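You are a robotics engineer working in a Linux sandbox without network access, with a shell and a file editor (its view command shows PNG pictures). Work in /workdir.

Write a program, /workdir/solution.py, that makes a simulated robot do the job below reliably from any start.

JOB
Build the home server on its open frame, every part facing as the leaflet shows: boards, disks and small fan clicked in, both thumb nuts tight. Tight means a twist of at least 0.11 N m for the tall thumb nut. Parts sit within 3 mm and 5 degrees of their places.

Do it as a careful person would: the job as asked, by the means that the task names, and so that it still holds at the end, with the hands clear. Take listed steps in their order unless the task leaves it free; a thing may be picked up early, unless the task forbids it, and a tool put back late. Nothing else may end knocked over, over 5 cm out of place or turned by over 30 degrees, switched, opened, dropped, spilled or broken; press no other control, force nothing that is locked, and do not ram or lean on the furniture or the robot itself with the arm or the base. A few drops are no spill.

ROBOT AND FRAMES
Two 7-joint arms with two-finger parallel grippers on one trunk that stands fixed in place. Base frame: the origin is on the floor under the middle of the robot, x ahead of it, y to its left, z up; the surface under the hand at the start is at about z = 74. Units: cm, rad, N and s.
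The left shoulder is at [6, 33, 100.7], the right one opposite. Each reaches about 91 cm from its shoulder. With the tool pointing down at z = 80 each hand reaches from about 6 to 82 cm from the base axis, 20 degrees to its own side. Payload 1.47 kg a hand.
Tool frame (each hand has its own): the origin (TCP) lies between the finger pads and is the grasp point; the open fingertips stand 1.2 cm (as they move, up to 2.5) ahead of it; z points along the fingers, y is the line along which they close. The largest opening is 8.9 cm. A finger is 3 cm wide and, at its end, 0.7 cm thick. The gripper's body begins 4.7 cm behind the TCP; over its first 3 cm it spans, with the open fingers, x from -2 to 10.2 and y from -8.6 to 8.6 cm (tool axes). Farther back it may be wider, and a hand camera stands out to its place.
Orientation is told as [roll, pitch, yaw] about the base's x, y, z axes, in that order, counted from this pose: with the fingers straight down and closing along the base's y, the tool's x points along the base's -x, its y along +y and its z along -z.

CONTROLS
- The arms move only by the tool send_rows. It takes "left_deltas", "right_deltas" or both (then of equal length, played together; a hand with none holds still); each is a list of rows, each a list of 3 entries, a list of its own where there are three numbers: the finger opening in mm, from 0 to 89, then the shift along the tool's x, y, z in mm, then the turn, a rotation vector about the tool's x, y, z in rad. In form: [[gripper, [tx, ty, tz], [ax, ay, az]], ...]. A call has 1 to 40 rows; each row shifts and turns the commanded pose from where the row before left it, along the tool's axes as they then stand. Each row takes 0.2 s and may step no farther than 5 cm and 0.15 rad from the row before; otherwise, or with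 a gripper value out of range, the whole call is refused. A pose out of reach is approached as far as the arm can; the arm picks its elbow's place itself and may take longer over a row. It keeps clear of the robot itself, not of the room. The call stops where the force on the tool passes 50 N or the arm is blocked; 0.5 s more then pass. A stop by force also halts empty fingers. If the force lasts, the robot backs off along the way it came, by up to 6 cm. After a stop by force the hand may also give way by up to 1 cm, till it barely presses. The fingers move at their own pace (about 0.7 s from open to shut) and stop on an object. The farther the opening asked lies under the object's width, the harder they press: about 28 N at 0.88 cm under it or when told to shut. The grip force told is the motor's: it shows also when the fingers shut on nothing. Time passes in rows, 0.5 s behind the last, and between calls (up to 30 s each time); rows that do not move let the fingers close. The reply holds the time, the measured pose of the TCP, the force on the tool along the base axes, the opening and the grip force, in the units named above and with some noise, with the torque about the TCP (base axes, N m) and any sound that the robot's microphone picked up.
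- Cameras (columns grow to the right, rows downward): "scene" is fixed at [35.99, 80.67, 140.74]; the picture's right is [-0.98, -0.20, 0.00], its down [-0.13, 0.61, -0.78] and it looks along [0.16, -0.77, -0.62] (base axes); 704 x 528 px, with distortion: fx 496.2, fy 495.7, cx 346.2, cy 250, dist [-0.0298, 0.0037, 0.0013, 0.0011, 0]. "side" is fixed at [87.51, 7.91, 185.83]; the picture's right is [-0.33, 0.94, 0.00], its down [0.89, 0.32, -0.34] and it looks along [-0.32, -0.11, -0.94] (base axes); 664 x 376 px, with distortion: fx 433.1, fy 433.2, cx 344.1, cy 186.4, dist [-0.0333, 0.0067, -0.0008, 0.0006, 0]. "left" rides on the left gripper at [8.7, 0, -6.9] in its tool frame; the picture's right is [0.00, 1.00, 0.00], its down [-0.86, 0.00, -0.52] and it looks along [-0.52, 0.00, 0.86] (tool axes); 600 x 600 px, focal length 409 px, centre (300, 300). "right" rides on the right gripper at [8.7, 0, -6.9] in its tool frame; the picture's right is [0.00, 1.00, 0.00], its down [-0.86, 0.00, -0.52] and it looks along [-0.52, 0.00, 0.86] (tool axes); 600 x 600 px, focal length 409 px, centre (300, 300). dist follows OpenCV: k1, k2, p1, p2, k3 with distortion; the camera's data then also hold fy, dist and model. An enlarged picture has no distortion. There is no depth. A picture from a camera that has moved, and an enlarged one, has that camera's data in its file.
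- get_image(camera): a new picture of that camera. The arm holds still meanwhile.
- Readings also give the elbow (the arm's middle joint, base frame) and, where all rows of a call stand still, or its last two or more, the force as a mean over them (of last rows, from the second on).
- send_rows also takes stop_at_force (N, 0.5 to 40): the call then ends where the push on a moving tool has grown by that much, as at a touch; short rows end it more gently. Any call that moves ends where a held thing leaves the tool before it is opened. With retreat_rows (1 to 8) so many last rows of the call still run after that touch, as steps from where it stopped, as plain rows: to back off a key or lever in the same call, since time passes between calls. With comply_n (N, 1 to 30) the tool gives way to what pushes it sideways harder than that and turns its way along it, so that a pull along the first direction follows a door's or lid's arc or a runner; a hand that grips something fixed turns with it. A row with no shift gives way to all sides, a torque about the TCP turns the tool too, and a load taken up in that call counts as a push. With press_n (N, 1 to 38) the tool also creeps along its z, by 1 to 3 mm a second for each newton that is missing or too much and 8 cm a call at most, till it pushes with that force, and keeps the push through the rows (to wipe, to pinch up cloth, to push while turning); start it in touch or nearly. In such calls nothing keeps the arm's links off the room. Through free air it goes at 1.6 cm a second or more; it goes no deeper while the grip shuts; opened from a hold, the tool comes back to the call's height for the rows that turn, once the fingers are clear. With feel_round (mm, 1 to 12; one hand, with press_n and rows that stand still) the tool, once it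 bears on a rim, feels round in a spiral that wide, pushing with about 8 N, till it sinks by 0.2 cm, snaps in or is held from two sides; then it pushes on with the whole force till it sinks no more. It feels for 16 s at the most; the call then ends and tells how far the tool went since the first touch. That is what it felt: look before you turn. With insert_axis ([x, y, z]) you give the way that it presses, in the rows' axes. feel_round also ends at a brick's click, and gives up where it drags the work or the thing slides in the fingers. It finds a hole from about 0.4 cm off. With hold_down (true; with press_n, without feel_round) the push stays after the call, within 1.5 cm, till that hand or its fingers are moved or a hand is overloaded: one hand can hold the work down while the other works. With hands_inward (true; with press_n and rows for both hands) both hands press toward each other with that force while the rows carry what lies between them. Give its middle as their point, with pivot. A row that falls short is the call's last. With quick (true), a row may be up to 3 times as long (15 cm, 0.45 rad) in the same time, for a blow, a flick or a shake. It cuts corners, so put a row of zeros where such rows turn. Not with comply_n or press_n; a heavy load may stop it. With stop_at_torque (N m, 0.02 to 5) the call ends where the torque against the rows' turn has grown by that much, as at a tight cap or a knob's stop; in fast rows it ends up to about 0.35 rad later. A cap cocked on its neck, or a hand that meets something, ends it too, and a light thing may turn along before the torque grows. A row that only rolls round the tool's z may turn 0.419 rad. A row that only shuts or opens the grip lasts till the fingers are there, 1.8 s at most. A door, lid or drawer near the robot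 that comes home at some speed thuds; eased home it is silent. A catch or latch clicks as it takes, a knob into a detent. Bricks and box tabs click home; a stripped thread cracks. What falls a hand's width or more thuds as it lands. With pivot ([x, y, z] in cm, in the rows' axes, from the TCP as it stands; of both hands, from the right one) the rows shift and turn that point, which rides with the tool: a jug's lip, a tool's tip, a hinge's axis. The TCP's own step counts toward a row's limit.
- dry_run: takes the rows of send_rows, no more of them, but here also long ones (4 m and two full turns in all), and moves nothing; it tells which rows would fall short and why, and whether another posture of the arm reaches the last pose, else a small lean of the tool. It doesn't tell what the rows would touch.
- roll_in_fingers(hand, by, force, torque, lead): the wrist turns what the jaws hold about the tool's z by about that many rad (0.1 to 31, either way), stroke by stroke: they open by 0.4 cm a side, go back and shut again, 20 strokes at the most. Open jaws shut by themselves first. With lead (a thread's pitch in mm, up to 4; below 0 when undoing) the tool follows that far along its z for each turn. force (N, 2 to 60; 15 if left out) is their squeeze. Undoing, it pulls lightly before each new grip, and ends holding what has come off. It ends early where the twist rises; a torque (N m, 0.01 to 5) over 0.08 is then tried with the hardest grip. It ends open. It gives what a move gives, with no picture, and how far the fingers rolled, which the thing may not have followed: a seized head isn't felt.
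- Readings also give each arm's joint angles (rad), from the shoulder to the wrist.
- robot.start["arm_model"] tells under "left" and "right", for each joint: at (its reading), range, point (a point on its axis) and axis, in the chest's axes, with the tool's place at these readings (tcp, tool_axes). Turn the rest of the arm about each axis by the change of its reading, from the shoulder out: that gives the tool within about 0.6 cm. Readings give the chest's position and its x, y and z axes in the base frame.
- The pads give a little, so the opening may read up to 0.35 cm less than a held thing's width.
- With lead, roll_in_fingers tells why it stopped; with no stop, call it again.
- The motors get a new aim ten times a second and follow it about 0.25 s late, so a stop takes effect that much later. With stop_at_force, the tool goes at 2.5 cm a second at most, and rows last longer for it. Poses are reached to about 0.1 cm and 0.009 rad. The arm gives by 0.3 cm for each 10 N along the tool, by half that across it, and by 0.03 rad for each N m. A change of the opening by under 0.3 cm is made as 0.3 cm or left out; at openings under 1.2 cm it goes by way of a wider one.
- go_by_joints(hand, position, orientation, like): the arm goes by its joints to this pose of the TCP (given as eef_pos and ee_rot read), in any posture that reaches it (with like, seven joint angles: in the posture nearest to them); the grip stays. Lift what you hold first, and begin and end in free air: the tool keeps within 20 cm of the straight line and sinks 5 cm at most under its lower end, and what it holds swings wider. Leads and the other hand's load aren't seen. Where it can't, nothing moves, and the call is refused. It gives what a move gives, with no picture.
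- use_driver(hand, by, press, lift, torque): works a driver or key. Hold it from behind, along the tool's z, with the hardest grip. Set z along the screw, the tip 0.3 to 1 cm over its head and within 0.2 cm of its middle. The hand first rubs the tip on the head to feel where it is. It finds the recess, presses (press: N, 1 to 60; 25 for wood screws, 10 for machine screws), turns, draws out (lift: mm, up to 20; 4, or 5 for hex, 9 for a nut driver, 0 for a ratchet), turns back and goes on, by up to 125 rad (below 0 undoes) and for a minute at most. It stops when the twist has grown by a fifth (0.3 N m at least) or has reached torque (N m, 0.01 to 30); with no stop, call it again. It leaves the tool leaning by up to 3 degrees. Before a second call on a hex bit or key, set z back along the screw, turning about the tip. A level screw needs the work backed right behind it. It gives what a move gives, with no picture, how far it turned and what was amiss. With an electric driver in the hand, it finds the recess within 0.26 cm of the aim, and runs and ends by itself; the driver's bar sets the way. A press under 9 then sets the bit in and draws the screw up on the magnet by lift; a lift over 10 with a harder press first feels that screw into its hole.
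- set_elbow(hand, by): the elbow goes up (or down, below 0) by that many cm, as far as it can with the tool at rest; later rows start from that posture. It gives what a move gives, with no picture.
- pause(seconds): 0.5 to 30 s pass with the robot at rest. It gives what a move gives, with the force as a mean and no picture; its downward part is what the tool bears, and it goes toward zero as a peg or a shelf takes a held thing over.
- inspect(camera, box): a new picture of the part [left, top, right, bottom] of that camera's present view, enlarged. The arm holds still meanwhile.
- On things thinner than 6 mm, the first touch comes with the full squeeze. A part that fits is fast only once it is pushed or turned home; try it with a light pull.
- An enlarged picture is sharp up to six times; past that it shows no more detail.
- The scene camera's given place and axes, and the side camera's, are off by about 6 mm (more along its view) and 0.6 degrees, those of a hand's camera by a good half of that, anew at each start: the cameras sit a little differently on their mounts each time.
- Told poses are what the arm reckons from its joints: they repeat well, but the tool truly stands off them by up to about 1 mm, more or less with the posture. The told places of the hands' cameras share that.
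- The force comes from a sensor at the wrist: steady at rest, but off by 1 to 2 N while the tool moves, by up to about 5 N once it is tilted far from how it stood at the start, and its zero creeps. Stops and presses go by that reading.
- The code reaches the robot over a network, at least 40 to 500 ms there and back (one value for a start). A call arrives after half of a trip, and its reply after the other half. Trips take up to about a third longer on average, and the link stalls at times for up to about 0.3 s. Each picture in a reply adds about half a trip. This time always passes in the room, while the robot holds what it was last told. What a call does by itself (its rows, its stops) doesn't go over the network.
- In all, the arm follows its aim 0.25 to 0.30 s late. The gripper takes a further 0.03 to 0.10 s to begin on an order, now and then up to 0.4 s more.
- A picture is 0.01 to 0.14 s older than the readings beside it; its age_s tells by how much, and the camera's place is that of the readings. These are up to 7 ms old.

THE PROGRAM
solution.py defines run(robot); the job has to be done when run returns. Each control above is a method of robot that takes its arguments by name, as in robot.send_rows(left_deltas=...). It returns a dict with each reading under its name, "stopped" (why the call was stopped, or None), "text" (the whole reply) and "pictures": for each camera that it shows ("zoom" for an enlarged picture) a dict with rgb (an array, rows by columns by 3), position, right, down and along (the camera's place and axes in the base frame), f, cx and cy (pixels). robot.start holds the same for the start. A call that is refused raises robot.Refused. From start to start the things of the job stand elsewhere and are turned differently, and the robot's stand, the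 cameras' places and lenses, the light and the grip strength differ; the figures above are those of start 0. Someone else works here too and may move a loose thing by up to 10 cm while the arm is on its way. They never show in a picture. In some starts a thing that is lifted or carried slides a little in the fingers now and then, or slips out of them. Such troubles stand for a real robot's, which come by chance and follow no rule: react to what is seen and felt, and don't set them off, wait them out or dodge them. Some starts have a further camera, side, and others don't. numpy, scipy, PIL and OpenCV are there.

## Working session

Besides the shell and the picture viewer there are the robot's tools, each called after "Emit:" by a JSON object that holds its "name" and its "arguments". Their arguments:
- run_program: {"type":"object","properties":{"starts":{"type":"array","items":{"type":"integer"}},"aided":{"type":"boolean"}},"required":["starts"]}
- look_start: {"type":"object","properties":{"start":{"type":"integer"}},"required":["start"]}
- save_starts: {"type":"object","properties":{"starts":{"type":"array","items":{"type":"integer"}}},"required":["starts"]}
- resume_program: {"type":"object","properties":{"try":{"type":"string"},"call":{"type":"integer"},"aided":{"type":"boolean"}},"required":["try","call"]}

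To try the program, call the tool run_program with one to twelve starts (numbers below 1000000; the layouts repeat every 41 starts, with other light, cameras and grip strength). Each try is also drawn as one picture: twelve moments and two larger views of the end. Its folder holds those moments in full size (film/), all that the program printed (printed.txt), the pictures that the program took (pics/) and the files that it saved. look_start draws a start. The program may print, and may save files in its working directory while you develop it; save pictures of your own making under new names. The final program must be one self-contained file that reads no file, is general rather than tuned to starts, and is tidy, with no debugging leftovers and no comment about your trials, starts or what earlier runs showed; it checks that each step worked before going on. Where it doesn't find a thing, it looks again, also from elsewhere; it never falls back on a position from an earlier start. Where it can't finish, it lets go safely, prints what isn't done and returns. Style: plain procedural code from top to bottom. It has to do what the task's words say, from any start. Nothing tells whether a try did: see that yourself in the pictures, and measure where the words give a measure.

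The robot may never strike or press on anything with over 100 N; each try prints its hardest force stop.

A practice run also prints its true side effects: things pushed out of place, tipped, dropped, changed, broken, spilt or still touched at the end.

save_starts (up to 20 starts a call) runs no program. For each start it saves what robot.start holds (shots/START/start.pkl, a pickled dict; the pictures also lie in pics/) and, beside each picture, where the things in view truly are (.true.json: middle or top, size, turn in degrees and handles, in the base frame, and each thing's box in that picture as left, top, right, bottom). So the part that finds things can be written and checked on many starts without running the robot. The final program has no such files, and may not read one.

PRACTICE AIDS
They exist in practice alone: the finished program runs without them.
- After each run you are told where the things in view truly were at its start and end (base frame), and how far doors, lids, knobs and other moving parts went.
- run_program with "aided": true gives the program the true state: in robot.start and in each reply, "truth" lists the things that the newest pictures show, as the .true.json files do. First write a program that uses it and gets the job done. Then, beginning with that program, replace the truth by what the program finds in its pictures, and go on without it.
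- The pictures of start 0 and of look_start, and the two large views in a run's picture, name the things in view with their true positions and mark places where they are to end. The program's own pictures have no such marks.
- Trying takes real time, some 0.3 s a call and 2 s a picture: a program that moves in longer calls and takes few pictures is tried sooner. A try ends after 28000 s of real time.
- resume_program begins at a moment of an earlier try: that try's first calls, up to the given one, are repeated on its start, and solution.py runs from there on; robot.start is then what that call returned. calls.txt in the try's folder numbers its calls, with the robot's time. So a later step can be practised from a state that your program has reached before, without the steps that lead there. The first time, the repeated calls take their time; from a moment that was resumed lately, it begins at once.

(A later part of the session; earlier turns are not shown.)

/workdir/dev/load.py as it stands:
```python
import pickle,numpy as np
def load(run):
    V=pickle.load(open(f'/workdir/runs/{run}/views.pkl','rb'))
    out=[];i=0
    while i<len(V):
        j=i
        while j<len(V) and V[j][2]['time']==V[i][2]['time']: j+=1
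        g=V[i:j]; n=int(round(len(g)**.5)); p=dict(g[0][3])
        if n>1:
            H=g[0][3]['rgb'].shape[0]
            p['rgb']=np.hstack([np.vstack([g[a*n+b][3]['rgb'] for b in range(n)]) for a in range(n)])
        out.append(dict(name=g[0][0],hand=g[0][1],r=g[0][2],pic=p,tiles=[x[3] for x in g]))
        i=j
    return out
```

```bash
cd /workdir && cat src/80_survey.py src/85_handling.py
```

```text
# ---------------------------------------------------------------- taking stock

# Each hand's views of its half of the table: target (x, y), heading, slant (degrees) and distance.
SURVEY = [((64, 10), 180, 10, 48), ((80, 36), 170, 2, 47), ((58, 50), 130, 22, 48), ((56, 50), 40, 32, 54),
          ((58, 10), 0, 28, 52)]
LEVEL, UNEVEN = [1, 1, 1e-4, 1e-5, 1e-5, 0.15], [1.5, 1.5, 0.5, 0.1, 0.1, 0.15]
FOUND, SURE = 0.38, 0.65

# The loose things in the order in which they are searched for, and how each is laid out: turn and height of its foot.
STOCK = ['board', 'holder', 'memory', 'memory', 'disk', 'disk', 'power supply', 'large fan', 'large fan', 'cooler',
         'small fan', 'card', 'processor', 'nut', 'nut']
LAID_OUT = {'board': [(UPRIGHT, 0.7)], 'memory': [(UPRIGHT, 0.6)], 'disk': [(UPRIGHT, 0.6)], 'processor': [(UPRIGHT, 1.0)],
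            'card': [(ON_FACE, -0.2), (ON_BACK, -0.2), (UPRIGHT, 0.6)], 'nut': [(ON_FACE, 0), (UPRIGHT, 0)]}
THIN = ('memory', 'disk')
HOLDER_SLOTS = {'memory': (-8.4, -4.2, 4.2, 8.4), 'disk': (-8.4, -4.2, 4.2, 8.4), 'card': (0,)}


def set_bounds(job, front, right, left):
    """The table, and the walls that may stand close to its ends."""
    job['table'] = (front, right, left)
    solids = [box('unknown', (front, 200), (right, left), (0, TABLE)),
              box('unknown', (-50, 200), (right - 50, right - 9), (0, 250)),
              box('unknown', (-50, 200), (left + 9, left + 50), (0, 250))]
    job['bounds'] = [thing('room', own_shape=shape(each)) for each in solids]


def begin(robot):
    job = dict(robot=robot, now={}, things=[], clicks=0, grips={kind: grips_on(kind) for kind in GRIP_PLACES},
               frame=thing('frame'), loose=[thing(kind) for kind in STOCK])
    for hand in HANDS:
        job[hand] = dict(model=arm_model(robot.start, hand), held=None, asked=OPEN, mount=np.eye(4), shunned=[])
    take_in(job, robot.start)
    for hand in HANDS:
        told = robot.start['pictures'][hand]
        job[hand].update(camera=inverse(tool(job, hand)) @ camera_pose(told),
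                         lens=dict(f=told['f'], centre=np.array([told['cx'], told['cy']])))
    set_bounds(job, 25, -55, 65)
    return job


def survey_views(job, aside=0.0):
    """Pictures of the whole table from high up, with the headings turned aside by this angle."""
    views = []
    for hand, side in zip(HANDS, (1, -1)):
        for (x, y), heading, slant, distance in SURVEY:
            T = aimed(job, hand, np.array([x, side * y, TABLE]), distance, side * np.radians(heading) + aside, np.radians(slant))
            if postures(job[hand]['model'], [T])[1][0] and room_for(job, hand, [T], job['bounds'])[0] > 1.5:
                travel(job, hand, T)
                views.append(picture(job, hand))
    return views


def views_round(job, hand, target, distance):
    """Pictures of one place from about four sides."""
    toward = (job[hand]['model']['points'][0] - target) * [1, 1, 0]
    places = vantages(job, hand, target + unit(toward) * max(np.linalg.norm(toward) - 56, 0), distance)
    views = []
    for T in sorted(places.values(), key=lambda T: postures(job[hand]['model'], [T])[0][0, 6])[1::max(len(places) // 4, 1)]:
        travel(job, hand, T)
        take_in(job, job['robot'].pause(seconds=0.5))
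        views.append(picture(job, hand))
    return views


def nearer_hand(job, point):
    return min(HANDS, key=lambda hand: np.linalg.norm(job[hand]['model']['points'][0] - point))


def table_area(job):
    front, right, left = job['table']
    return np.arange(front - 6, front + 66, CELL), np.arange(right - 3, left + 3, CELL)


def find_table(job, views):
    area = np.arange(10, 115, CELL), np.arange(-90, 100, CELL)
    bare = evidence(views, area, TABLE, 0) > 0.4
    rows, columns = np.flatnonzero(bare.sum(1) > 60), np.flatnonzero(bare.sum(0) > 40)
    if len(rows) and len(columns):
        set_bounds(job, area[0][rows[0]], *area[1][columns[[0, -1]]])


def find_leaflet(job, views):
    """The leaflet's stand is in the arms' way, so it joins the bounds."""
    (rows, columns), foot, spread = table_area(job), thing('leaflet foot'), [2, 2, 0.4, 0.02, 0.02, 0.15]
    rough = guesses(views, (rows[90:], columns[60:-60]), foot, resting('leaflet foot', turn(-0.53, 0, 0), TABLE + 0.5),
                    3, np.arange(-126, -50, 4))
    leaflet = thing('leaflet', best_match(foot, [T for _, T in rough], views, job['things'], spread)[1])
    if fit(leaflet, views, job['things'], spread, reaches=(2.0, 1.2, 0.7)) > 0.5:
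        job['bounds'].append(leaflet)
        job['things'].append(leaflet)


def rough_poses(job, item, views, rests):
    """Where a thing seems to be, if it rests in one of these ways (turn and height of its foot) or in the holder."""
    kind, (rows, columns) = item['kind'], table_area(job)
    rough = sum((guesses(views, (rows[12:], columns), item, resting(kind, R, TABLE + foot), 3) for R, foot in rests), [])
    rough = [T for _, T in sorted(rough, key=lambda guess: -guess[0])[:min(3 + len(rests), 24)]]
    return rough + [holder['T'] @ shift(x, 0, 0.6) @ turn(0, 0, np.pi / 2 * way * (kind == 'card'))
                    for holder in job['things'] if holder['kind'] == 'holder'
                    for x in HOLDER_SLOTS.get(kind, ()) for way in ((1, -1) if kind == 'card' else (1,))]


def accept(job, item, views, score, T):
    """Adds a thing to the known ones if the views show it well enough at this pose."""
    note('found' if score > FOUND else 'MISSED', item['kind'], round(score, 2), told_pose(copy_at(item, T)), item['uneven']) #D
    if score > FOUND:
        put_at(item, T)
        job['things'] += group_of(item)
        for view in views:
            explain(view, item)


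def locate(job, item, views, poses):
    accept(job, item, views, *best_match(item, poses, views, job['things'], UNEVEN if item['uneven'] else LEVEL))


def locate_fallen(job, item, views):
    """Searches for a part that may lie on any side, on top of other things or leaning on them."""
    kind, things, before = item['kind'], job['things'], item['T']
    rests = LAID_OUT.get(kind, []) + list(itertools.product(RESTS.get(kind, ALL_SIDES), (0, PLATE, 1.8, 3.5, 6.0)))
    slants = itertools.product([turn(0, 0.7, 0), turn(0, 2.4, 0)] if kind in THIN else [], (PLATE, 3.0))
    poses = [before] * int(clearance(item['shape'], before, things + job['bounds'][:1])[0] < 0.2)
    poses += rough_poses(job, item, views, rests + list(slants))
    level = best_match(item, [T for T in poses if np.abs(T[2, :3]).max() > 0.999], views, things, LEVEL)
    askew = best_match(item, poses, views, things, UNEVEN)
    if max(level[0], askew[0]) < SURE:
        askew = best_match(item, [askew[1]] + tumbled(views, table_area(job), item, things), views, things, UNEVEN)
    item['uneven'] = kind in ('board', 'card') or askew[0] > level[0] + 0.06
    alike = [best_match(item, [T], views, things, UNEVEN if item['uneven'] else LEVEL)
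             for T in look_alikes(item, (askew if item['uneven'] else level)[1])]
    note('   level %.2f askew %.2f' % (level[0], askew[0]), np.round([each[0] for each in alike], 2)) #D
    accept(job, item, views, *max(alike, key=lambda each: each[0] - np.dot(difference(each[1], before), (0.002, 0.008))))


def find_things(job, views, items, suspect=None):
    """Finds these things anew: where they were, else anywhere on the table, else wherever they may have fallen.
    Those that were known and do not show this time are still kept clear of."""
    known = [item for item in without(items, suspect) if among(item, job['things'])]
    job['things'] = without(job['things'], *sum(map(group_of, items), []))
    for view in views:
        study(view, job['things'])
    job['bare'] = evidence(views, table_area(job), TABLE, 0) > 0.3
    for item in known:
        locate(job, item, views, [item['T']])
    for item in without(items, suspect, *job['things']):
        locate(job, item, views, rough_poses(job, item, views, LAID_OUT.get(item['kind'], [(UPRIGHT, 0)])))
    job['things'] += sum(map(group_of, without(known, *job['things'])), [])
    if suspect:
        locate_fallen(job, suspect, views)


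def look_again(job, suspect=None, aside=0.0):
    """Surveys the table anew, and looks closely round the place where a suspect part was last."""
    views = survey_views(job, aside)
    if suspect and suspect['T'][2, 3] > TABLE - 10:
        place = np.r_[middle_of(suspect)[:2], TABLE + 2]
        job['things'] = without(job['things'], suspect)
        views += views_round(job, nearer_hand(job, place), place, 30)
    keep_views(job, views, suspect) #D
    find_things(job, views, [job['frame']] + job['loose'], suspect)


def take_stock(job):
    """Finds the table, the frame and all parts, and calibrates the hand cameras on the frame."""
    for hand in HANDS:
        move(job, hand, pose(job[hand]['model']['points'][0] * [1, 1.2, 1] + [33, 0, 6], tool(job, hand)[:3, :3]), step=4.5)
    views, frame = [], job['frame']
    for aside in (0, 0.4, -0.4):
        if not among(frame, job['things']):
            views += survey_views(job, aside)
            for view in views:
                study(view, [])
            find_table(job, views)
            find_things(job, views, [frame])
    if not among(frame, job['things']):
        raise Trouble('the frame is not to be seen')
    find_leaflet(job, views)
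    for hand in HANDS[::-1]:
        own = [view for view in views if view['hand'] == hand]
        calibrate(job, hand, frame, own + views_round(job, hand, middle_of(frame), 24))
        note('mount', hand, job[hand]['mount'][:3, 3], rotation_vector(job[hand]['mount']) * 1000, told_pose(frame)) #D
    keep_views(job, views, None) #D
    find_things(job, views, job['loose'])


# ---------------------------------------------------------------- picking up and putting down

HELD_FAST, SLID = [0.15, 0.05, 0.03, 0.005, 0.008, 0.008], [0.5, 0.05, 0.6, 0.01, 0.15, 0.01]
SEEN = 0.45


def level_nut(item):
    """Turns a lying nut about its own axis till its y points up, as its grips are laid out that way."""
    if item['kind'] == 'nut' and abs(item['T'][2, 2]) < 0.7:
        item['T'] = item['T'] @ turn(0, 0, -np.arctan2(item['T'][2, 0], item['T'][2, 1]))


def look_closely(job, hand, item, spread):
    """Fits a thing anew from where the hand is."""
    view, before = picture(job, hand, corners_of(item), 2.5), item['T']
    tries = []
    for x, y in [(0, 0), (0.7, 0), (-0.7, 0), (0, 0.7), (0, -0.7)]:
        put_at(item, shift(x, y, 0) @ before)
        tries.append((fit(item, [view], job['things'], spread) - 0.1 * bool(tries), item['T']))
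        if tries[-1][0] > 0.7:
            break
    share, T = max(tries, key=lambda each: each[0])
    put_at(item, T) #D
    note('see', item['kind'], round(share, 2), item['seen'], len(tries), told_pose(item), 'moved', told_change(before, item['T'])) #D
    snap(job, 'see ' + item['kind'], view, [item]) #D
    put_at(item, T if share >= SEEN else before)
    if share < SEEN:
        raise Trouble('the %s is not where it was' % item['kind'])


def look_in_hand(job, hand, view, *side_views):
    """Finds how the held part sits in the fingers, where it may have slid."""
    item, here = job[hand]['held'], tool(job, hand)
    before, others = item['T'], without(job['things'], item)
    fit(item, [view], others, HELD_FAST, here, (0.4, 0.2, 0.12, 0.1))
    note('in hand', item['kind'], item['seen'], told_change(inverse(here) @ before, inverse(here) @ item['T']), opening_of(job, hand)) #D
    tries = [(fit(copy_at(item, item['T']), [view, *side_views], others, np.divide(HELD_FAST, 3), here, (0.1,)) + 0.06, item['T'])]
    for drop in (0, 0.8, 1.6) if side_views else (0,):
        slid = copy_at(item, backed(here, -drop) @ inverse(here) @ before)
        share = fit(slid, [view, *side_views], others, SLID, here, (1.2, 0.8, 0.4, 0.2, 0.12, 0.1))
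        note('   two', round(tries[0][0] - .06, 2), round(share, 2), slid['seen'], told_change(inverse(here) @ item['T'], inverse(here) @ slid['T'])) if not drop or share > tries[0][0] else 0 #D
        if share > SEEN and np.abs(corners_of(slid) - corners_of(item)).max() > 0.15:
            tries.append((share, slid['T']))
    item['T'] = max(tries, key=lambda each: each[0])[1]
    if item['T'] is not tries[0][1]: note('  SLID', told_change(inverse(here) @ before, inverse(here) @ item['T'])) #D
    job[hand]['in hand'] = inverse(here) @ item['T']


def trim(job, hand, goal):
    """Takes out what a move has left between the tool and its goal."""
    for _ in range(2):
        distance, angle = difference(tool(job, hand), goal)
        if distance + 6 * angle > 0.09:
            move(job, hand, goal, step=0.5, stop_at_force=8)


def take_hold(job, hand, item, grip, *approach):
    """Brings the open fingers round a part and shuts them, which centres it between the pads."""
    goal, held = item['T'] @ grip['T'], as_held(grip)
    if not move(job, hand, *approach, goal, step=0.4, stop_at_force=6)['stopped']:
        trim(job, hand, goal)
    elif difference(tool(job, hand), goal)[0] < 0.35:
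        move(job, hand, raised(tool(job, hand), 0.06))
        put_at(item, raised(item['T'], tool(job, hand)[2, 3] - goal[2, 3]))
    else:
        shun(job, hand, goal, 'the fingers touched something on their way to the %s' % item['kind'])
    width = set_fingers(job, hand, max(held['width'] - 1.5, 0))
    note('grip', item['kind'], grip['width'], width) #D
    if not 0.9 * held['width'] - 0.3 < width < grip['width'] + 0.3:
        shun(job, hand, goal, 'the fingers did not shut properly on the %s' % item['kind'])
    error = inverse(tool(job, hand)) @ item['T'] @ grip['T']
    in_hand = shift(error[0, 3], 0, error[2, 3]) @ turn(0, rotation_vector(error)[1], 0) @ inverse(held['T'])
    job[hand].update({'held': item, 'in hand': in_hand, 'width': min(width, held['width'] + 0.1)})


def grasp(job, hand, item, grip):
    """Comes down over a resting thing, looks at it and takes hold of it."""
    if not among(item, job['things']):
        raise Trouble('the %s is not to be seen' % item['kind'])
    travel(job, hand, hover_over(item['T'] @ grip['T']))
    look_closely(job, hand, item, [0.7, 0.7, 0.1, 0.015, 0.015, 0.12] if item['uneven'] else [0.7, 0.7, 0.01, 0.006, 0.006, 0.12])
    level_nut(item)
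    item['taken from'] = item['T']
    set_fingers(job, hand, loose(grip['width']))
    take_hold(job, hand, item, grip, backed(item['T'] @ grip['T'], 3.5))


def pick_up(job, hand, item, grip):
    grasp(job, hand, item, grip)
    if as_held(grip) is grip:
        view = picture(job, hand, corners_of(item))
        look_in_hand(job, hand, view)
        snap(job, 'hold ' + item['kind'], view, [item]) #D
    else:
        toward = -tool(job, hand)[:3, 2] * [1, 1, 0]
        move(job, hand, pose(8.0 * toward) @ tool(job, hand), step=0.4, stop_at_force=15)
        note('tipped', opening_of(job, hand), force_on(job, hand)) #D
    here = tool(job, hand)
    play(job, hand, steps_between(here, raised(here, 2.5), 0.4) + steps_between(raised(here, 2.5), raised(here, 7.0), 1.2))


def bring(job, hand, T):
    """Carries the held part to this pose in free air."""
    travel(job, hand, T @ inverse(job[hand]['in hand']))


def open_up(job, hand):
    job[hand]['held'] = None
    set_fingers(job, hand, loose(job[hand]['width'] + 0.1))


def withdraw(job, hand):
    """Draws the hand back to where it can look at what it has left."""
    here = tool(job, hand)
    play(job, hand, steps_between(here, backed(here, 3.0), 0.6) + steps_between(backed(here, 3.0), hover_over(here), 1.5))


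def put_down(job, hand, T):
    item = job[hand]['held']
    bring(job, hand, raised(T, 3.0))
    look_in_hand(job, hand, picture(job, hand, corners_of(item)))
    goal = T @ inverse(job[hand]['in hand'])
    if not move(job, hand, raised(goal, 2.5), raised(goal, 0.6), step=0.5, stop_at_force=5)['stopped']:
        move(job, hand, raised(goal, -1.0), step=0.1, stop_at_force=3)
    note('down', item['kind'], told_change(T, item['T']), force_on(job, hand)) #D
    open_up(job, hand)
    withdraw(job, hand)
    item.update(T=raised(item['T'], T[2, 3] - item['T'][2, 3]), uneven=False)


def hand_over(job, giver, T, grip):
    """The other hand takes the held part in mid-air, with this grip."""
    item, taker = job[giver]['held'], other_hand(giver)
    bring(job, giver, T)
    look_in_hand(job, giver, picture(job, giver, corners_of(item)))
    go(job, taker, item['T'] @ grip['T'] @ shift(0, 0, -12))
    set_fingers(job, taker, loose(grip['width']))
    for back in (8, 4.5):
        move(job, taker, item['T'] @ grip['T'] @ shift(0, 0, -back), step=0.5, stop_at_force=5)
        look_closely(job, taker, item, [0.3, 0.3, 0.3, 0.03, 0.03, 0.03])
        job[giver]['in hand'] = inverse(tool(job, giver)) @ item['T']
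    take_hold(job, taker, item, grip, item['T'] @ grip['T'] @ shift(0, 0, -3.5))
    open_up(job, giver)
    move(job, giver, tool(job, giver) @ shift(0, 0, -10), step=1.0)


def free_hands(job):
    """Draws both hands out of where they are, and puts down what they hold."""
    for hand in sorted(HANDS, key=lambda each: bool(job[each]['held'])):
        item = job[hand]['held']
        if not item and opening_of(job, hand) > job[hand]['asked'] + 0.2:
            set_fingers(job, hand, loose(opening_of(job, hand)))
        if room_for(job, hand, [tool(job, hand)], obstacles(job, hand))[0] < 2.0:
            withdraw(job, hand)
        if item:
            places = [item['taken from']] + spots(job, item, [UPRIGHT] + RESTS.get(item['kind'], ALL_SIDES[1:]))
            grip = dict(T=inverse(job[hand]['in hand']), width=job[hand]['width'])
            legs = carries(job, item, {hand: ([grip], np.zeros(1))}, places, 3.0 * (np.arange(len(places)) > 0))[1]
            put_down(job, hand, legs[0][2] if legs else places[0])
```

```bash
cd /workdir && cat src/87_fitting.py src/90_run.py; cat dev/x3.py; cat dev/spy.py
```

```text
# ---------------------------------------------------------------- fitting a part in

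NUT_TORQUE = 0.16
UPRIGHT_REACH = 70.0
HARDEST_PUSH, SAG = 42.0, 0.42


def look_at_server(job, view, seat):
    frame = job['frame']
    before = frame['T']
    share = fit(frame, [view], job['things'], [0.3, 0.3, 1e-4, 1e-5, 1e-5, 0.02], before @ seat, (0.6, 0.3, 0.15, 0.1))
    note('server', round(share, 2), frame['seen'], told_change(before @ seat, frame['T'] @ seat)) #D
    if share < SEEN:
        put_at(frame, before)
        if frame['seen'] >= 30:
            raise Trouble('the frame is not where it was')


def side_view(job, hand):
    """The parked hand's picture of what this hand holds, set right by the server that shows in it."""
    frame = job['frame']
    view, twin = picture(job, other_hand(hand), corners_of(job[hand]['held']), 7.0), copy_at(frame, frame['T'])
    share = fit(twin, [view], without(job['things'], *group_of(frame)), [0.3] * 3 + [1e-5] * 3, reaches=(0.6, 0.3, 0.15, 0.1))
    note('side', round(share, 2), twin['seen'], told_change(frame['T'], twin['T'])) #D
    if share > SEEN:
        view['T'] = frame['T'] @ inverse(twin['T']) @ view['T']
    return view


def look_at_seat(job, hand, seat):
    """Finds the server and the held part in the same picture."""
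    item = job[hand]['held']
    view = picture(job, hand, np.vstack([corners_of(item), apply(job['frame']['T'] @ seat, corners(item['shape']))]), 4.0)
    look_at_server(job, view, seat)
    side = side_view(job, hand)
    look_in_hand(job, hand, view, side)
    STATE['calls'] -= 1; snap(job, 'seat ' + item['kind'], view, [item] + group_of(job['frame'])); STATE['calls'] += 1 #D
    snap(job, 'side ' + item['kind'], side, [item] + group_of(job['frame'])) #D


def press(job, hand, force, **options):
    """Pushes straight down with this force."""
    here = tool(job, hand)
    return play(job, hand, [here] * 4, press_n=force, insert_axis=list(-here[2, :3]), **options)


def lower_in(job, hand, step, seat):
    """Lines the held part up over its seat and lowers it into it, feeling for the way in if it meets a rim."""
    item, frame, slide = job[hand]['held'], job['frame'], step['slide']

    def over(height):
        return raised(frame['T'] @ seat, height) @ inverse(job[hand]['in hand'])

    def height():
        return (middle_of(item) - apply(frame['T'] @ seat, item['shape']['middle']))[2]

    def told(name): note(name, told_change(np.eye(4), inverse(frame['T'] @ seat) @ item['T']), force_on(job, hand), job['clicks']) #D
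    bring(job, hand, raised(frame['T'] @ seat, slide + 3.0))
    for _ in range(3):
        look_at_seat(job, hand, seat)
        move(job, hand, over(slide + 2.0), over(slide + 0.5), step=0.5, stop_at_force=6)
        look_at_seat(job, hand, seat)
        trim(job, hand, over(slide + 0.5))
        move(job, hand, over(-0.6), step=0.12, stop_at_force=5)
        told('touch') #D
        if height() > max(step['rim'], slide - 0.3) or item['kind'] == 'processor' and height() > step['rim']:
            press(job, hand, 8, feel_round=4)
            told('felt') #D
        for _ in range(0 if item['kind'] == 'nut' else 4):
            before = height()
            press(job, hand, 10, comply_n=2)
            told('pushed') #D
            if before - height() < 0.1 or job['clicks']:
                break
        if height() < step['rim'] + 0.08 or job['clicks']:
            return
        move(job, hand, raised(tool(job, hand), slide + 1.0), over(slide + 3.0), step=0.5, stop_at_force=20)
    raise Trouble('the %s does not go into its place' % item['kind'])


def pressing_pose(job, hand, item, point):
    """The tool pose in which the shut fingers bear on this point of a part."""
    poses, axes = [], item['T'][:3, :3]
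    for way, lean in itertools.product([1, -1], np.radians([0, -15, 15, -30, 30, -45, 45])):
        for closing in way * axes.T[[1] if item['kind'] == 'board' else [0, 1]]:
            T = tool_at_tip(apply(item['T'], point), closing, -axes[:, 2], lean, 0)
            edge = np.sign(lean) * FINGER_HALF * np.cos(lean) * (1 - abs(lean) / 0.78) * np.cross(closing, -axes[:, 2])
            poses.append(shift(*edge) @ T)
    poses = np.array(poses)
    costs = pose_costs(job, hand, raised(poses, 0.1), np.zeros(len(poses)), job['things'])
    costs += [0.3 * difference(T, tool(job, hand))[1] for T in poses]
    if not np.isfinite(costs.min()):
        raise Trouble('the %s cannot be pressed' % item['kind'])
    return poses[costs.argmin()]


def bear_down(job, hand):
    """Pushes down, harder step by step, till a click is heard. Under load the arm sags away from its shoulder,
    so it aims as much toward it, and each step takes out the drift and the side force that are left."""
    start, zero, sent = tool(job, hand)[:3, 3], force_on(job, hand), np.zeros(3)
    way = SAG * unit((job[hand]['model']['points'][0] - start) * [1, 1, 0]) - UP
    for _ in range(16):
        here, felt = tool(job, hand), force_on(job, hand) - zero
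        if job['clicks'] or felt[2] > HARDEST_PUSH or start[2] - here[2, 3] > 0.7:
            break
        aside = (0.7 * (start - here[:3, 3]) + 0.02 * felt) * [1, 1, 0]
        step = way * np.clip(0.025 * (HARDEST_PUSH + 4 - felt[2]), 0.15, 0.45) + aside
        if play(job, hand, [pose(step / 2) @ here] + [pose(step) @ here] * 3)['stopped']:
            return
        sent += step
        note('pressed', tool(job, hand)[:3, 3] - start, force_on(job, hand), job['clicks']) #D
    move(job, hand, pose(-sent) @ tool(job, hand), step=0.6)


def click_in(job, hand, item, point):
    """Presses a part with the shut fingers till it is heard to click."""
    goal = pressing_pose(job, hand, item, point)
    set_fingers(job, hand, 0)
    go(job, hand, raised(goal, 2.5))
    move(job, hand, raised(goal, 0.9), step=0.5, stop_at_force=5)
    trim(job, hand, raised(goal, 0.9))
    move(job, hand, raised(goal, -0.5), step=0.15, stop_at_force=4)
    note('tip', told_change(goal, tool(job, hand)), force_on(job, hand), goal[:3, 2]) #D
    if not -0.4 < (tool(job, hand) - goal)[2, 3] < 0.55:
        raise Trouble('the %s does not sit as it should' % item['kind'])
    bear_down(job, hand)
    withdraw(job, hand)
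    if not job['clicks']:
        raise Trouble('the %s did not click' % item['kind'])


def screw_down(job, hand):
    """Turns the held nut till it is tight."""
    job[hand]['held'] = None
    for _ in range(3):
        reply = take_in(job, job['robot'].roll_in_fingers(hand=hand, by=25, force=20, torque=NUT_TORQUE, lead=1.0))
        job[hand]['asked'] = opening_of(job, hand)
        note('rolled', reply.get('fingers rolled'), reply['stopped']) #D
        if reply['stopped']:
            break
    if 'torque' not in str(reply['stopped']):
        raise Trouble('the nut did not come tight')


def check_seat(job, hand, item, step):
    """Looks whether a part that was let go sits in its seat."""
    view = picture(job, hand, corners_of(item), 4.0)
    look_at_server(job, view, step['seat'])
    item['T'] = nearest_goal(job, item, step)
    before = item['T'] #D
    share = fit(item, [view], job['things'], [0.05, 0.05, 0.2, 0.02, 0.02, 0.02], reaches=(0.4, 0.2, 0.1))
    note('SEATED', item['kind'], round(share, 2), item['seen'], told_change(before, item['T'])) #D
    snap(job, 'in ' + item['kind'], view, [item]) #D
    if item['seen'] >= 12 and (share < SEEN or not is_seated(job, item, step)):
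        raise Trouble('the %s does not sit as it should' % item['kind'])


def pull_frame(job, point):
    """Slides the frame a little toward the nearer arm, if that cannot reach straight down at this point."""
    frame, toward = job['frame'], (job[nearer_hand(job, point)]['model']['points'][0] - point) * [1, 1, 0]
    if np.linalg.norm(toward) < UPRIGHT_REACH:
        return
    pull = unit(toward) * min(np.linalg.norm(toward) - UPRIGHT_REACH + 1.0, 4.3)
    legs = cheapest(*[(cost + abs(np.cross(frame['T'][:3, :3] @ grip['T'][:3, 3], unit(pull))[2]), [(hand, grip)])
                      for hand, takes in ways_to_take(job, frame).items() for grip, cost in zip(*takes)])[1]
    for hand, grip in legs:
        note('PULL', hand, pull, grip['T'][:3, 3], grip['T'][:3, 2], grip['width']) #D
        grasp(job, hand, frame, grip)
        job[hand]['held'] = None
        move(job, hand, pose(pull) @ tool(job, hand), step=0.2, stop_at_force=25)
        note('pulled', force_on(job, hand)) #D
        put_at(frame, pose(pull) @ frame['T'])
        open_up(job, hand)
        withdraw(job, hand)
        look_again(job)


# ---------------------------------------------------------------- the job

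ATTEMPTS = 8


def fetch(job, item, step):
    """Gets a part into a hand that can fit it in. Returns that hand and the part's pose on the frame."""
    for leg in range(5):
        level_nut(item)
        goals = goals_of(job, step)
        (hand, grip, T), *further = plan(job, item, goals, REGRIP * (1 + leg))
        pick_up(job, hand, item, grip)
        for taker, grip, goal in further:
            hand_over(job, hand, T, grip)
            hand, T = taker, goal
        if among(T, goals):
            return hand, inverse(job['frame']['T']) @ T
        put_down(job, hand, T)
        if np.abs(T[2, :3]).max() < 0.99:
            look_again(job, item)
    raise Trouble('the %s cannot be brought to its place' % item['kind'])


def fit_nut(job, item, step):
    """A nut that stands on its stud already is not lifted off again."""
    pull_frame(job, goals_of(job, step)[0][:3, 3])
    if is_seated(job, item, step, 0.7):
        hand, grip, _ = plan(job, item, goals_of(job, step), np.inf)[0]
        grasp(job, hand, item, grip)
    else:
        hand, seat = fetch(job, item, step)
        lower_in(job, hand, step, seat)
    screw_down(job, hand)
    withdraw(job, hand)
    check_seat(job, hand, item, step)


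def fit_part(job, item, step):
    hand, seat = fetch(job, item, step)
    lower_in(job, hand, step, seat)
    open_up(job, hand)
    withdraw(job, hand)
    item['T'] = job['frame']['T'] @ seat
    if not step['point']:
        check_seat(job, hand, item, step)
    elif not job['clicks']:
        click_in(job, hand, item, step['point'])


def mount(job, step):
    """Does one step of the leaflet. After a mishap it frees the hands, finds all things anew and begins again."""
    kind, job['clicks'] = step['kind'], 0
    for hand in HANDS:
        job[hand]['shunned'] = []
    item = max((each for each in job['loose'] if each['kind'] == kind), key=lambda each: among(each, job['things']))
    for attempt in range(ATTEMPTS):
        try:
            if attempt:
                free_hands(job)
                if step['point'] and job['clicks']:
                    break
                look_again(job, item, 0.4 * (attempt - 1) * (-1) ** attempt)
            if not among(item, job['things']):
                raise Trouble('the %s is not to be seen' % kind)
            if kind == 'nut':
                fit_nut(job, item, step)
            elif step['point'] or not is_seated(job, item, step):
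                fit_part(job, item, step)
            break
        except (Trouble, job['robot'].Refused) as trouble:
            print('Mishap: %s.' % trouble)
            note('TROUBLE', kind, trouble) #D
    else:
        raise Trouble('the %s could not be fitted' % kind)
    item['T'] = nearest_goal(job, item, step)
    job['frame']['mounted'].append(item)
    job['loose'], job['things'] = without(job['loose'], item), without(job['things'], item) + [item]


def run(robot):
    job, steps = begin(robot), leaflet_steps()
    try:
        take_stock(job)
        while steps:
            mount(job, steps[0])
            steps.pop(0)
    except (Trouble, robot.Refused) as trouble:
        print('Stopped, as %s.' % trouble)
    try:
        free_hands(job)
        for hand in HANDS:
            park(job, hand)
    except (Trouble, robot.Refused) as trouble:
        print('The hands are not clear, as %s.' % trouble)
    print('Not done: %s.' % ', '.join(step['kind'] for step in steps) if steps else 'The server is built.')
# practice harness: lets parts fall on purpose to exercise the recovery
ATTEMPTS=4
DROP=dict(when=None,skip=0)
_pick_up,_swing,_look_at_seat,_look_again,_keep_views,_hear=pick_up,swing,look_at_seat,look_again,keep_views,hear
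TRUTH={}
def hear(job,reply):
    for t in reply.get('truth') or []:
        if isinstance(t,dict): TRUTH[(t['name'],tuple(np.round(t['centre'])))]=t
    return _hear(job,reply)
def look_again(job,*a):
    TRUTH.clear(); return _look_again(job,*a)
def keep_views(job,views,suspect):
    job['truth']=list(TRUTH.values()); _keep_views(job,views,suspect)
    if suspect:
        word={'board':'motherboard','small fan':'orange','large fan':'case fan'}.get(suspect['kind'],suspect['kind'])
        note('   TRUE',*[(t['centre'],t['yaw'],t['tilt']) for t in TRUTH.values() if word in t['name']])
def drop(job,hand):
    note('DROP',DROP['when'],job[hand]['held']['kind'],middle_of(job[hand]['held'])); DROP['when']=None
    job['robot'].send_rows(**{hand+'_deltas':[[min(10*job[hand]['width']+15,89),[0,0,0],[0,0,0]]]*3})
    play(job,hand,[tool(job,hand)]*4)
def pick_up(job,hand,item,grip):
    _pick_up(job,hand,item,grip); DROP['skip']-=1
    if DROP['when']=='lift' and DROP['skip']<0: drop(job,hand)
def swing(job,hand,goal,like):
    if DROP['when']=='swing' and DROP['skip']<0 and job[hand]['held']:
        q=joints_of(job,hand); q=q+DROP['share']*(like-q)
        _swing(job,hand,forward(job[hand]['model'],q[None])[0][0],q); drop(job,hand)
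    return _swing(job,hand,goal,like)
def look_at_seat(job,hand,seat):
    if DROP['when']: drop(job,hand)
    _look_at_seat(job,hand,seat)
NEEDS={'board':('processor','memory','cooler','nut','small fan','card'),'processor':('cooler','nut','small fan'),'cooler':('nut','small fan')}
def run(robot):
    job=resume(robot); failed=[]
    if job is None:
        job=begin(Spy(robot)); job['steps']=leaflet_steps(); take_stock(job)
        rng=np.random.default_rng(int(abs(job['frame']['T'][0,3])*1e4))
        for k in rng.choice(14,6,replace=False):
            job['steps'][k]['drop']=dict(when=rng.choice(['lift','swing','seat'],p=[.4,.5,.1]),share=rng.uniform(.3,1),skip=int(job['steps'][k]['kind'] in('nut','card') and rng.random()<.5))
    while job['steps']:
        checkpoint(job); step=job['steps'].pop(0); DROP.update(step.get('drop',dict(when=None)))
        try:
            mount(job,step)
            if 'drop' in step: note('RECOVERED',step['kind'])
        except Trouble as e:
            note('FAILED',step['kind']); failed.append(step['kind'])
            try: free_hands(job)
            except Trouble as e: note('TROUBLE',e)
            job['loose']=without(job['loose'],max((each for each in job['loose'] if each['kind']==step['kind']),key=lambda each: among(each,job['things'])))
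            job['steps']=[s for s in job['steps'] if s['kind'] not in NEEDS.get(step['kind'],())]
    for h in HANDS: park(job,h)
    print('failed:',failed)
import pickle,base64,zlib,time
np.set_printoptions(precision=2,suppress=True,linewidth=250)
STATE=dict(calls=0,t=0,snaps=0)
def note(*a):
    with open('log.txt','a') as f: print('%d %.0f'%(STATE['calls'],STATE['t']),*a,file=f)
def told_pose(item):
    T=item['T']; return '%s yaw %.1f tilt %.1f'%(middle_of(item),np.degrees(np.arctan2(T[1,0],T[0,0])),np.degrees(np.arccos(np.clip(T[2,2],-1,1))))
def told_change(A,B):
    return '(%.2f %.2f %.2f | %.1f %.1f %.1f)'%(*(B[:3,3]-A[:3,3]),*np.degrees(rotation_vector(B@inverse(A))))
def snap(job,name,view,items):
    im=view['rgb'].copy()
    for it in items:
        L=outline(view,it,job['things'])
        if len(L['points'])<1: continue
        o,s=find_edges(view,L,0.1)
        ok=(s*(np.abs(o)<2*(0.6/L['scale']+0.008)[:,None]+0.02)).max(1)>0.12
        for p,k in zip(L['pixels'],ok): cv2.circle(im,(int((p[0]-.5)*16),int((p[1]-.5)*16)),18,(0,255,0) if k else (255,0,255),-1,cv2.LINE_AA,4)
    cv2.imwrite('s%03d_%s.jpg'%(STATE['calls'],name.replace(' ','_')),im[...,::-1])
    keep=lambda t:dict(kind=t['kind'],T=t['T'])
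    pickle.dump(dict(view=dict({k:view[k] for k in('T','f','centre','hand')},png=cv2.imencode('.png',view['rgb'])[1]),tools={h:(tool(job,h),opening_of(job,h)) for h in HANDS},items=[keep(t) for t in items],things=[keep(t) for t in job['things']]),open('v%03d.pkl'%STATE['calls'],'wb'))
def keep_views(job,views,suspect):
    keep=lambda t:dict(kind=t['kind'],T=t['T'])
    V=[dict({k:v[k] for k in('T','f','centre','hand')},png=cv2.imencode('.png',v['rgb'])[1],hands=v['hands']) for v in views]
    pickle.dump(dict(views=V,job={k:v for k,v in job.items() if k not in('robot','grips','now')},suspect=suspect),open('w%03d.pkl'%STATE['calls'],'wb'))
class Spy:
    def __init__(s,r): s.r=r; s.start=r.start; s.Refused=r.Refused
    def __getattr__(s,name):
        def call(**k):
            STATE['calls']+=1
            try: rep=getattr(s.r,name)(**k)
            except s.Refused as e: note('REFUSED',name,e); STATE['calls']-=1; raise
            STATE['t']=rep.get('time',STATE['t'])
            extra=[l for l in rep['text'].split('\n') if not l.startswith(('time','left_','right_','chest'))]
            h=k.get('hand') or k.get('camera') or ('left' if 'left_deltas' in k else 'right')
            with open('calls.log','a') as f: print(STATE['calls'],STATE['t'],name,h,{a:(len(b) if a.endswith('deltas') else np.round(b,2).tolist() if not isinstance(b,str) else b) for a,b in k.items() if a not in('hand','camera','like')},*[rep.get(h+x) for x in('_eef_pos','_wrist_force','_moment','_gripper_width')],rep.get('stopped'),'|',' / '.join(extra),file=f)
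            return rep
        return call
def checkpoint(job):
    pickle.dump(dict({k:v for k,v in job.items() if k not in('robot','grips')},now={k:v for k,v in job['now'].items() if k not in('pictures','truth')},STATE=STATE),open('c%03d.pkl'%STATE['calls'],'wb')); note('CHECKPOINT')
SAVED=None
def resume(robot):
    if SAVED is None: return None
    job=pickle.loads(zlib.decompress(base64.b64decode(SAVED))); STATE.update(job.pop('STATE'))
    job.update(robot=Spy(robot),grips={kind: grips_on(kind) for kind in GRIP_PLACES})
    for it in job['things']+job['loose']:
        if it['kind'] in SHAPES: it['shape']=SHAPES[it['kind']]
    return job
```

```bash
cd /workdir && ls runs | tail -30; ls runs/018_start17 | head -50; cat dev/w1.py dev/w4.py dev/lib.py dev/r1.py; grep -n -i "processor" runs/018_start17/log.txt | head -40
```

```text
014_start4
014_start5
014_start7
014_start8
015_start5
016_start5
017_start10
017_start12
017_start13
017_start16
017_start18
017_start20
017_start23
017_start3
017_start4
017_start5
017_start7
017_start8
018_start0
018_start1
018_start11
018_start14
018_start15
018_start17
018_start19
018_start2
018_start21
018_start22
018_start6
018_start9
c044.pkl
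c081.pkl
c177.pkl
c212.pkl
c304.pkl
c329.pkl
c373.pkl
c420.pkl
c505.pkl
c616.pkl
c682.pkl
c702.pkl
c724.pkl
c810.pkl
calls.log
calls.txt
film
film.png
log.txt
pics
printed.txt
s046_see_board.jpg
s050_hold_board.jpg
s055_seat_board.jpg
s056_side_board.jpg
s058_seat_board.jpg
s059_side_board.jpg
s085_see_processor.jpg
s091_hold_processor.jpg
s135_see_processor.jpg
s141_hold_processor.jpg
s152_see_processor.jpg
s154_see_processor.jpg
s166_seat_processor.jpg
s167_side_processor.jpg
s169_seat_processor.jpg
s170_side_processor.jpg
s177_in_processor.jpg
s181_see_memory.jpg
s187_hold_memory.jpg
s192_seat_memory.jpg
s193_side_memory.jpg
s195_seat_memory.jpg
s196_side_memory.jpg
s215_see_memory.jpg
s220_hold_memory.jpg
s264_see_memory.jpg
s268_hold_memory.jpg
s276_see_memory.jpg
s278_see_memory.jpg
from lib import *
def wload(run,n):
    d=pickle.load(open(f'/workdir/runs/{run}/w{n:03d}.pkl','rb'))
    for v in d['views']:
        v['rgb']=cv2.imdecode(v.pop('png'),1); v['log']=np.log(v['rgb'].astype(np.float32)+8)
    d['job']['grips']={k:grips_on(k) for k in GRIP_PLACES}
    return d['job'],d['views'],d['suspect']
def crops(views,p,r=6,out='a',cols=5):
    ims=[]
    for i,v in enumerate(views):
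        px,d=project(v,np.array(p,float)); s=int(r*v['f']/d)
        if np.all(px>0) and np.all(px<600):
            im=np.pad(v['rgb'],((300,300),(300,300),(0,0))); x,y=px.astype(int)+300
            ims.append((str(i),cv2.resize(im[y-s:y+s,x-s:x+s],(360,360),interpolation=cv2.INTER_CUBIC)))
    save(out,ims,cols,360)
if __name__=='__main__':
    job,views,suspect=wload(sys.argv[1],int(sys.argv[2])); crops(views,eval(sys.argv[3]),8)
# re-runs the search on saved recovery views: w4.py run:n ...
from w1 import *
import lib
def note(*a):
    if a[0] not in('found',) or a[1]==K: print('  ',*a)
lib.note=note
def fresh(job,s):
    for it in job['things']+job['loose']+[s]:
        if it and it['kind'] in SHAPES: it['shape']=SHAPES[it['kind']]
if __name__=='__main__':
  for a in sys.argv[1:]:
    run,n=a.split(':'); job,views,s=wload(run,int(n)); fresh(job,s); K=s['kind'] if s else None; t0=time.time(); print(a,K)
    find_things(job,views,[job['frame']]+job['loose'],s); print('   t',round(time.time()-t0))
import glob,sys,pickle,json,time
sys.path.insert(0,'/workdir/dev')
def note(*a): pass
def snap(*a,**k): pass
def keep_views(*a): pass
_s=open('/workdir/dev/spy.py').read(); exec(_s[_s.index('def told_pose'):_s.index('def snap')])
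for _f in sorted(glob.glob('/workdir/src/*.py')): exec(compile(open(_f).read(),_f,'exec'))
from PIL import Image
from load import load
from mont import mont
from tab import truth
np.set_printoptions(precision=3,suppress=True,linewidth=200)
KIND={'open computer frame':'frame','motherboard':'board','processor':'processor','red memory stick':'memory','copper cooler':'cooler','tall thumb nut':'nut','small orange fan':'small fan','network card':'card','blue disk':'disk','power supply':'power supply','large case fan':'large fan','slotted parts holder':'holder'}
def mkview(p,r=None,hand=None):
    R=np.column_stack([p['right'],p['down'],p['along']]); R=Rotation.from_matrix(R).as_matrix()
    v=dict(T=pose(p['position'],R),f=p['f'],centre=np.array([p['cx'],p['cy']]),rgb=p['rgb'],log=np.log(p['rgb'].astype(np.float32)+8),hands=[])
    if r is not None:
        Tt=pose(r[hand+'_eef_pos'],Rotation.from_euler('xyz',r[hand+'_ee_rot']).as_matrix()@np.diag([-1.,1,-1]))
        v['hands']=[thing('hand',Tt,hand_shape(r[hand+'_gripper_width'],0.35))]
    return v
def true_things(s):
    out=[]
    for t in truth(s):
        k=KIND.get(t['name'])
        if not k: continue
        R=turn(0,0,np.radians(t['yaw']))
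        if k=='nut' or (k=='card' and t['tilt']>45): R=R@turn(np.pi/2,0,0)
        it=thing(k,R); it['T']=pose(np.array(t['centre'])-R[:3,:3]@it['shape']['middle'],R[:3,:3])
        if k=='frame': it['T'][2,3]=74
        it['truth']=t
        out.append(it)
    return out
def draw(view,items,others,reach=0.1,size=None):
    im=view['rgb'].copy()
    for it in items:
        L=outline(view,it,others)
        if len(L['points'])<1: continue
        o,s=find_edges(view,L,reach)
        ok=(s*(np.abs(o)<2*(0.6/L['scale']+0.008)[:,None]+0.02)).max(1)>0.12
        for p,k in zip(L['pixels'],ok):
            cv2.circle(im,(int((p[0]-.5)*16),int((p[1]-.5)*16)),int(14*max(1,im.shape[0]/700)),(0,255,0) if k else (255,0,255),-1,cv2.LINE_AA,4)
    return im
def save(name,ims,cols,w,h=None):
    Image.fromarray(mont(ims,cols,w,h or w)).save(f'/workdir/view/{name}.png')
def undist(p):
    K=np.array([[p['f'],0,p['cx']-.5],[0,p.get('fy',p['f']),p['cy']-.5],[0,0,1]]); K2=K.copy(); K2[1,1]=p['f']
    q=dict(p); q['rgb']=cv2.undistort(p['rgb'],K,np.array(p.get('dist',[0]*5),float),None,K2); return q
def start_of(s): return pickle.load(open(f'/workdir/shots/{s}/start.pkl','rb'))
def survey_of(run):
    d=pickle.load(open(f'/workdir/runs/{run}/survey.pkl','rb'))
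    for v in d['views']: v['log']=np.log(v['rgb'].astype(np.float32)+8)
    return d
def vload(run,n):
    d=pickle.load(open(f'/workdir/runs/{run}/v{n:03d}.pkl','rb')); v=dict(d['view']); v['rgb']=cv2.imdecode(v.pop('png'),1); v['log']=np.log(v['rgb'].astype(np.float32)+8)
    v['hands']=[thing('hand',T,hand_shape(w,0.3)) for T,w in d['tools'].values()]; v['tool'],v['opening']=d['tools'][v['hand']]
    things=[thing(t['kind'],t['T']) for t in d['things']]
    items=[next((w for w in things if w['kind']==t['kind'] and np.allclose(w['T'],t['T'])),None) or thing(t['kind'],t['T']) for t in d['items']]
    return v,items,things
from lib import *
def ck(run,n):
    job=pickle.load(open(f'/workdir/runs/{run}/c{n:03d}.pkl','rb')); job['grips']={k:grips_on(k) for k in GRIP_PLACES}; return job
if __name__=='__main__':
  for run,n in(('013_start7',197),('013_start26',221),('013_start26',179)):
    job=ck(run,n); item=[p for p in job['parts'] if p['kind']=='nut'][0]; level_nut(item)
    kind,seat,_,_=job['todo'][0]
    goals=[job['frame']['T']@seat@v for v in variants('nut')]
    c,hand,grip,T=plan(job,item,goals,3)
    job[hand].update({'held':item,'in hand':inverse(grip['T'])}); job['now'][hand+'_gripper_width']=1.64
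    h=raised(item['T']@grip['T'],7); tool_is_at(job,hand,h); job['now'][hand+'_joint angles']=postures(job[hand]['model'],[h])[0][0]
    leave,joints,arrive=route(job,hand,raised(T,3)@grip['T'])
    first=postures(job[hand]['model'],[leave],joints_of(job,hand))[0][0]
    print(run,job['table'],first,joints,sep='\n')
    Q=first+np.linspace(0,1,9)[:,None]*(joints[-1]-first)
    TT,P,_=forward(job[hand]['model'],Q)
    for t,p in zip(TT,P): print(t[:3,3],t[:3,2],t[:3,0],'wrist',p[5])
16:44 84 found processor 0.76 [41.36 18.28 75.36] yaw -81.7 tilt 0.0 False
43:81 170 plan processor 1.8 ('left', array([ 0., -0., -1.]), array([0.  , 0.  , 2.68]), 3.9, array([57.53,  2.14, 76.22]), array([ 0., -0.,  1.]))
44:85 178 see processor 0.88 122 1 [41.37 18.22 75.36] yaw -80.9 tilt 0.2 moved (0.01 -0.06 0.00 | 0.0 -0.2 0.8)
45:90 187 grip processor 3.9 4.0
46:91 187 in hand processor 70 (-0.08 0.00 -0.02 | -0.0 -0.3 0.0) 4.0
48:94 192 DROP swing processor [48.39 12.46 86.17]
49:96 196 TROUBLE processor the processor slipped out of the fingers
66:132 263 found processor 0.79 [44.91 17.01 74.36] yaw 134.8 tilt 180.0 False
67:132 263 plan processor 9.9 ('left', array([0., 0., 1.]), array([ 0.  ,  0.  , -1.98]), 3.9, array([47.7 , -9.64, 91.  ]), array([0., 1., 0.])) ('right', array([ 0.,  0., -1.]), array([0.  , 0.  , 2.68]), 3.9, array([57.46,  2.24, 76.22]), array([-0., -0.,  1.]))
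68:135 289 see processor 1.0 120 1 [44.94 17.22 74.35] yaw 134.7 tilt 179.4 moved (0.03 0.21 -0.00 | -0.4 -0.4 -0.1)
69:140 298 grip processor 3.9 4.0
70:141 298 in hand processor 70 (0.15 0.00 -0.01 | -0.0 -0.1 -0.0) 4.0
72:148 310 in hand processor 34 (-0.01 -0.00 -0.00 | 0.0 0.0 -0.1) 4.0
74:152 320 see processor 1.0 12 1 [47.69 -9.92 90.94] yaw 0.0 tilt 90.3 moved (-0.03 -0.00 0.00 | -0.0 0.0 -0.0)
75:154 323 see processor 1.0 28 1 [47.66 -9.88 91.03] yaw 0.0 tilt 90.0 moved (-0.03 0.04 0.09 | -0.3 1.6 -0.0)
76:156 328 grip processor 3.9 4.03
79:167 344 in hand processor 62 (-0.17 -0.00 -0.01 | 0.1 -0.3 -0.2) 4.0
83:170 347 in hand processor 65 (-0.00 -0.00 -0.00 | 0.0 -0.1 -0.1) 4.0
91:177 360 SEATED processor 1.0 111 (0.02 0.04 -0.17 | -0.2 1.6 -0.5)
92:177 360 RECOVERED processor
```

```bash
cd /workdir; cat dev/mm.py dev/ed.py dev/build.py dev/x2.py dev/s1.py
```

```text
#!/usr/bin/env python3
# usage: mm.py out cols size [r] files...
import sys,os,numpy as np
sys.path.insert(0,'/workdir/dev')
from mont import mont
from PIL import Image
out,cols,size=sys.argv[1],int(sys.argv[2]),int(sys.argv[3]); fs=sys.argv[4:]
rot=fs[0]=='r'
if rot: fs=fs[1:]
ims=[]
for f in fs:
    a=np.array(Image.open(f).convert('RGB'))
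    if rot: a=a[::-1,::-1]
    ims.append((os.path.basename(f)[:-4],a))
h=int(size*ims[0][1].shape[0]/ims[0][1].shape[1])
Image.fromarray(mont(ims,cols,size,h)).save('/workdir/view/'+out+'.png')
def sub(f,*pairs):
    p='/workdir/src/'+f if '/' not in f else f; s=open(p).read()
    for a,b in zip(pairs[::2],pairs[1::2]):
        assert s.count(a)==1,(f,a,s.count(a)); s=s.replace(a,b)
    open(p,'w').write(s)
def between(f,a,b,new):
    p='/workdir/src/'+f; s=open(p).read(); i=s.index(a); j=s.index(b,i) if b else len(s)
    open(p,'w').write(s[:i]+new+s[j:])
#!/usr/bin/env python3
# usage: build.py [tail files | checkpoint.pkl ...]  -> /workdir/solution.py ; no arguments: the final program
import glob,sys,base64,zlib
s=''.join(open(f).read() for f in sorted(glob.glob('/workdir/src/*.py')))
if len(sys.argv)==1: s=''.join(l for l in s.splitlines(True) if not l.rstrip().endswith('#D'))
else: s+='\n\n'+open('/workdir/dev/spy.py').read()
for f in sys.argv[1:]:
    if f.endswith('.pkl'): s+='\nSAVED=%r\n'%base64.b64encode(zlib.compress(open(f,'rb').read()))
    elif f!='dev': s+='\n\n'+open(f).read()
open('/workdir/solution.py','w').write(s); compile(s,'solution.py','exec'); print(len(s.splitlines()),'lines')
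def run(robot):
    job=resume(robot)
    try:
        if job is None:
            job=begin(Spy(robot)); job['steps']=leaflet_steps(); take_stock(job)
        while job['steps']:
            checkpoint(job); mount(job,job['steps'][0]); job['steps'].pop(0)
    except Trouble as e: print('Stopped',e); note('STOPPED',e)
    free_hands(job)
    for h in HANDS: park(job,h)
    print('left:',[s['kind'] for s in job['steps']])
import sys,glob,re
for d in sorted(glob.glob('/workdir/runs/%s_start*'%sys.argv[1]),key=lambda s:int(s.split('start')[1])):
    out=[];cur=[]
    for l in open(d+'/log.txt'):
        p=l.split()
        if len(p)<3: continue
        if p[2]=='CHECKPOINT':
            if cur: out.append(' '.join(cur))
            cur=[]; ck=p[0]
        elif p[2]=='DROP': cur.append('c%s %s %s'%(ck,p[3],' '.join(p[4:]).split('[')[0].strip()))
        elif p[2]=='TROUBLE' and not('slipped' in l and len(cur)==1 and cur[0][0]=='c' and not cur[0].endswith('.')):
            cur.append('<%s %s>'%(p[0],re.sub(r'.*? (the|there) ','',' '+' '.join(p[3:]),count=1)[:44]))
        elif p[2]=='TROUBLE': cur[0]+='.'
        elif p[2] in('FAILED','STOPPED'): cur.append(p[2])
    if cur: out.append(' '.join(cur))
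    print(d.split('_')[1]+':',' ; '.join(o for o in out if not o.endswith('.')), '| ok:',','.join(o.split(' ',2)[2][:5] for o in out if o.endswith('.')))
```

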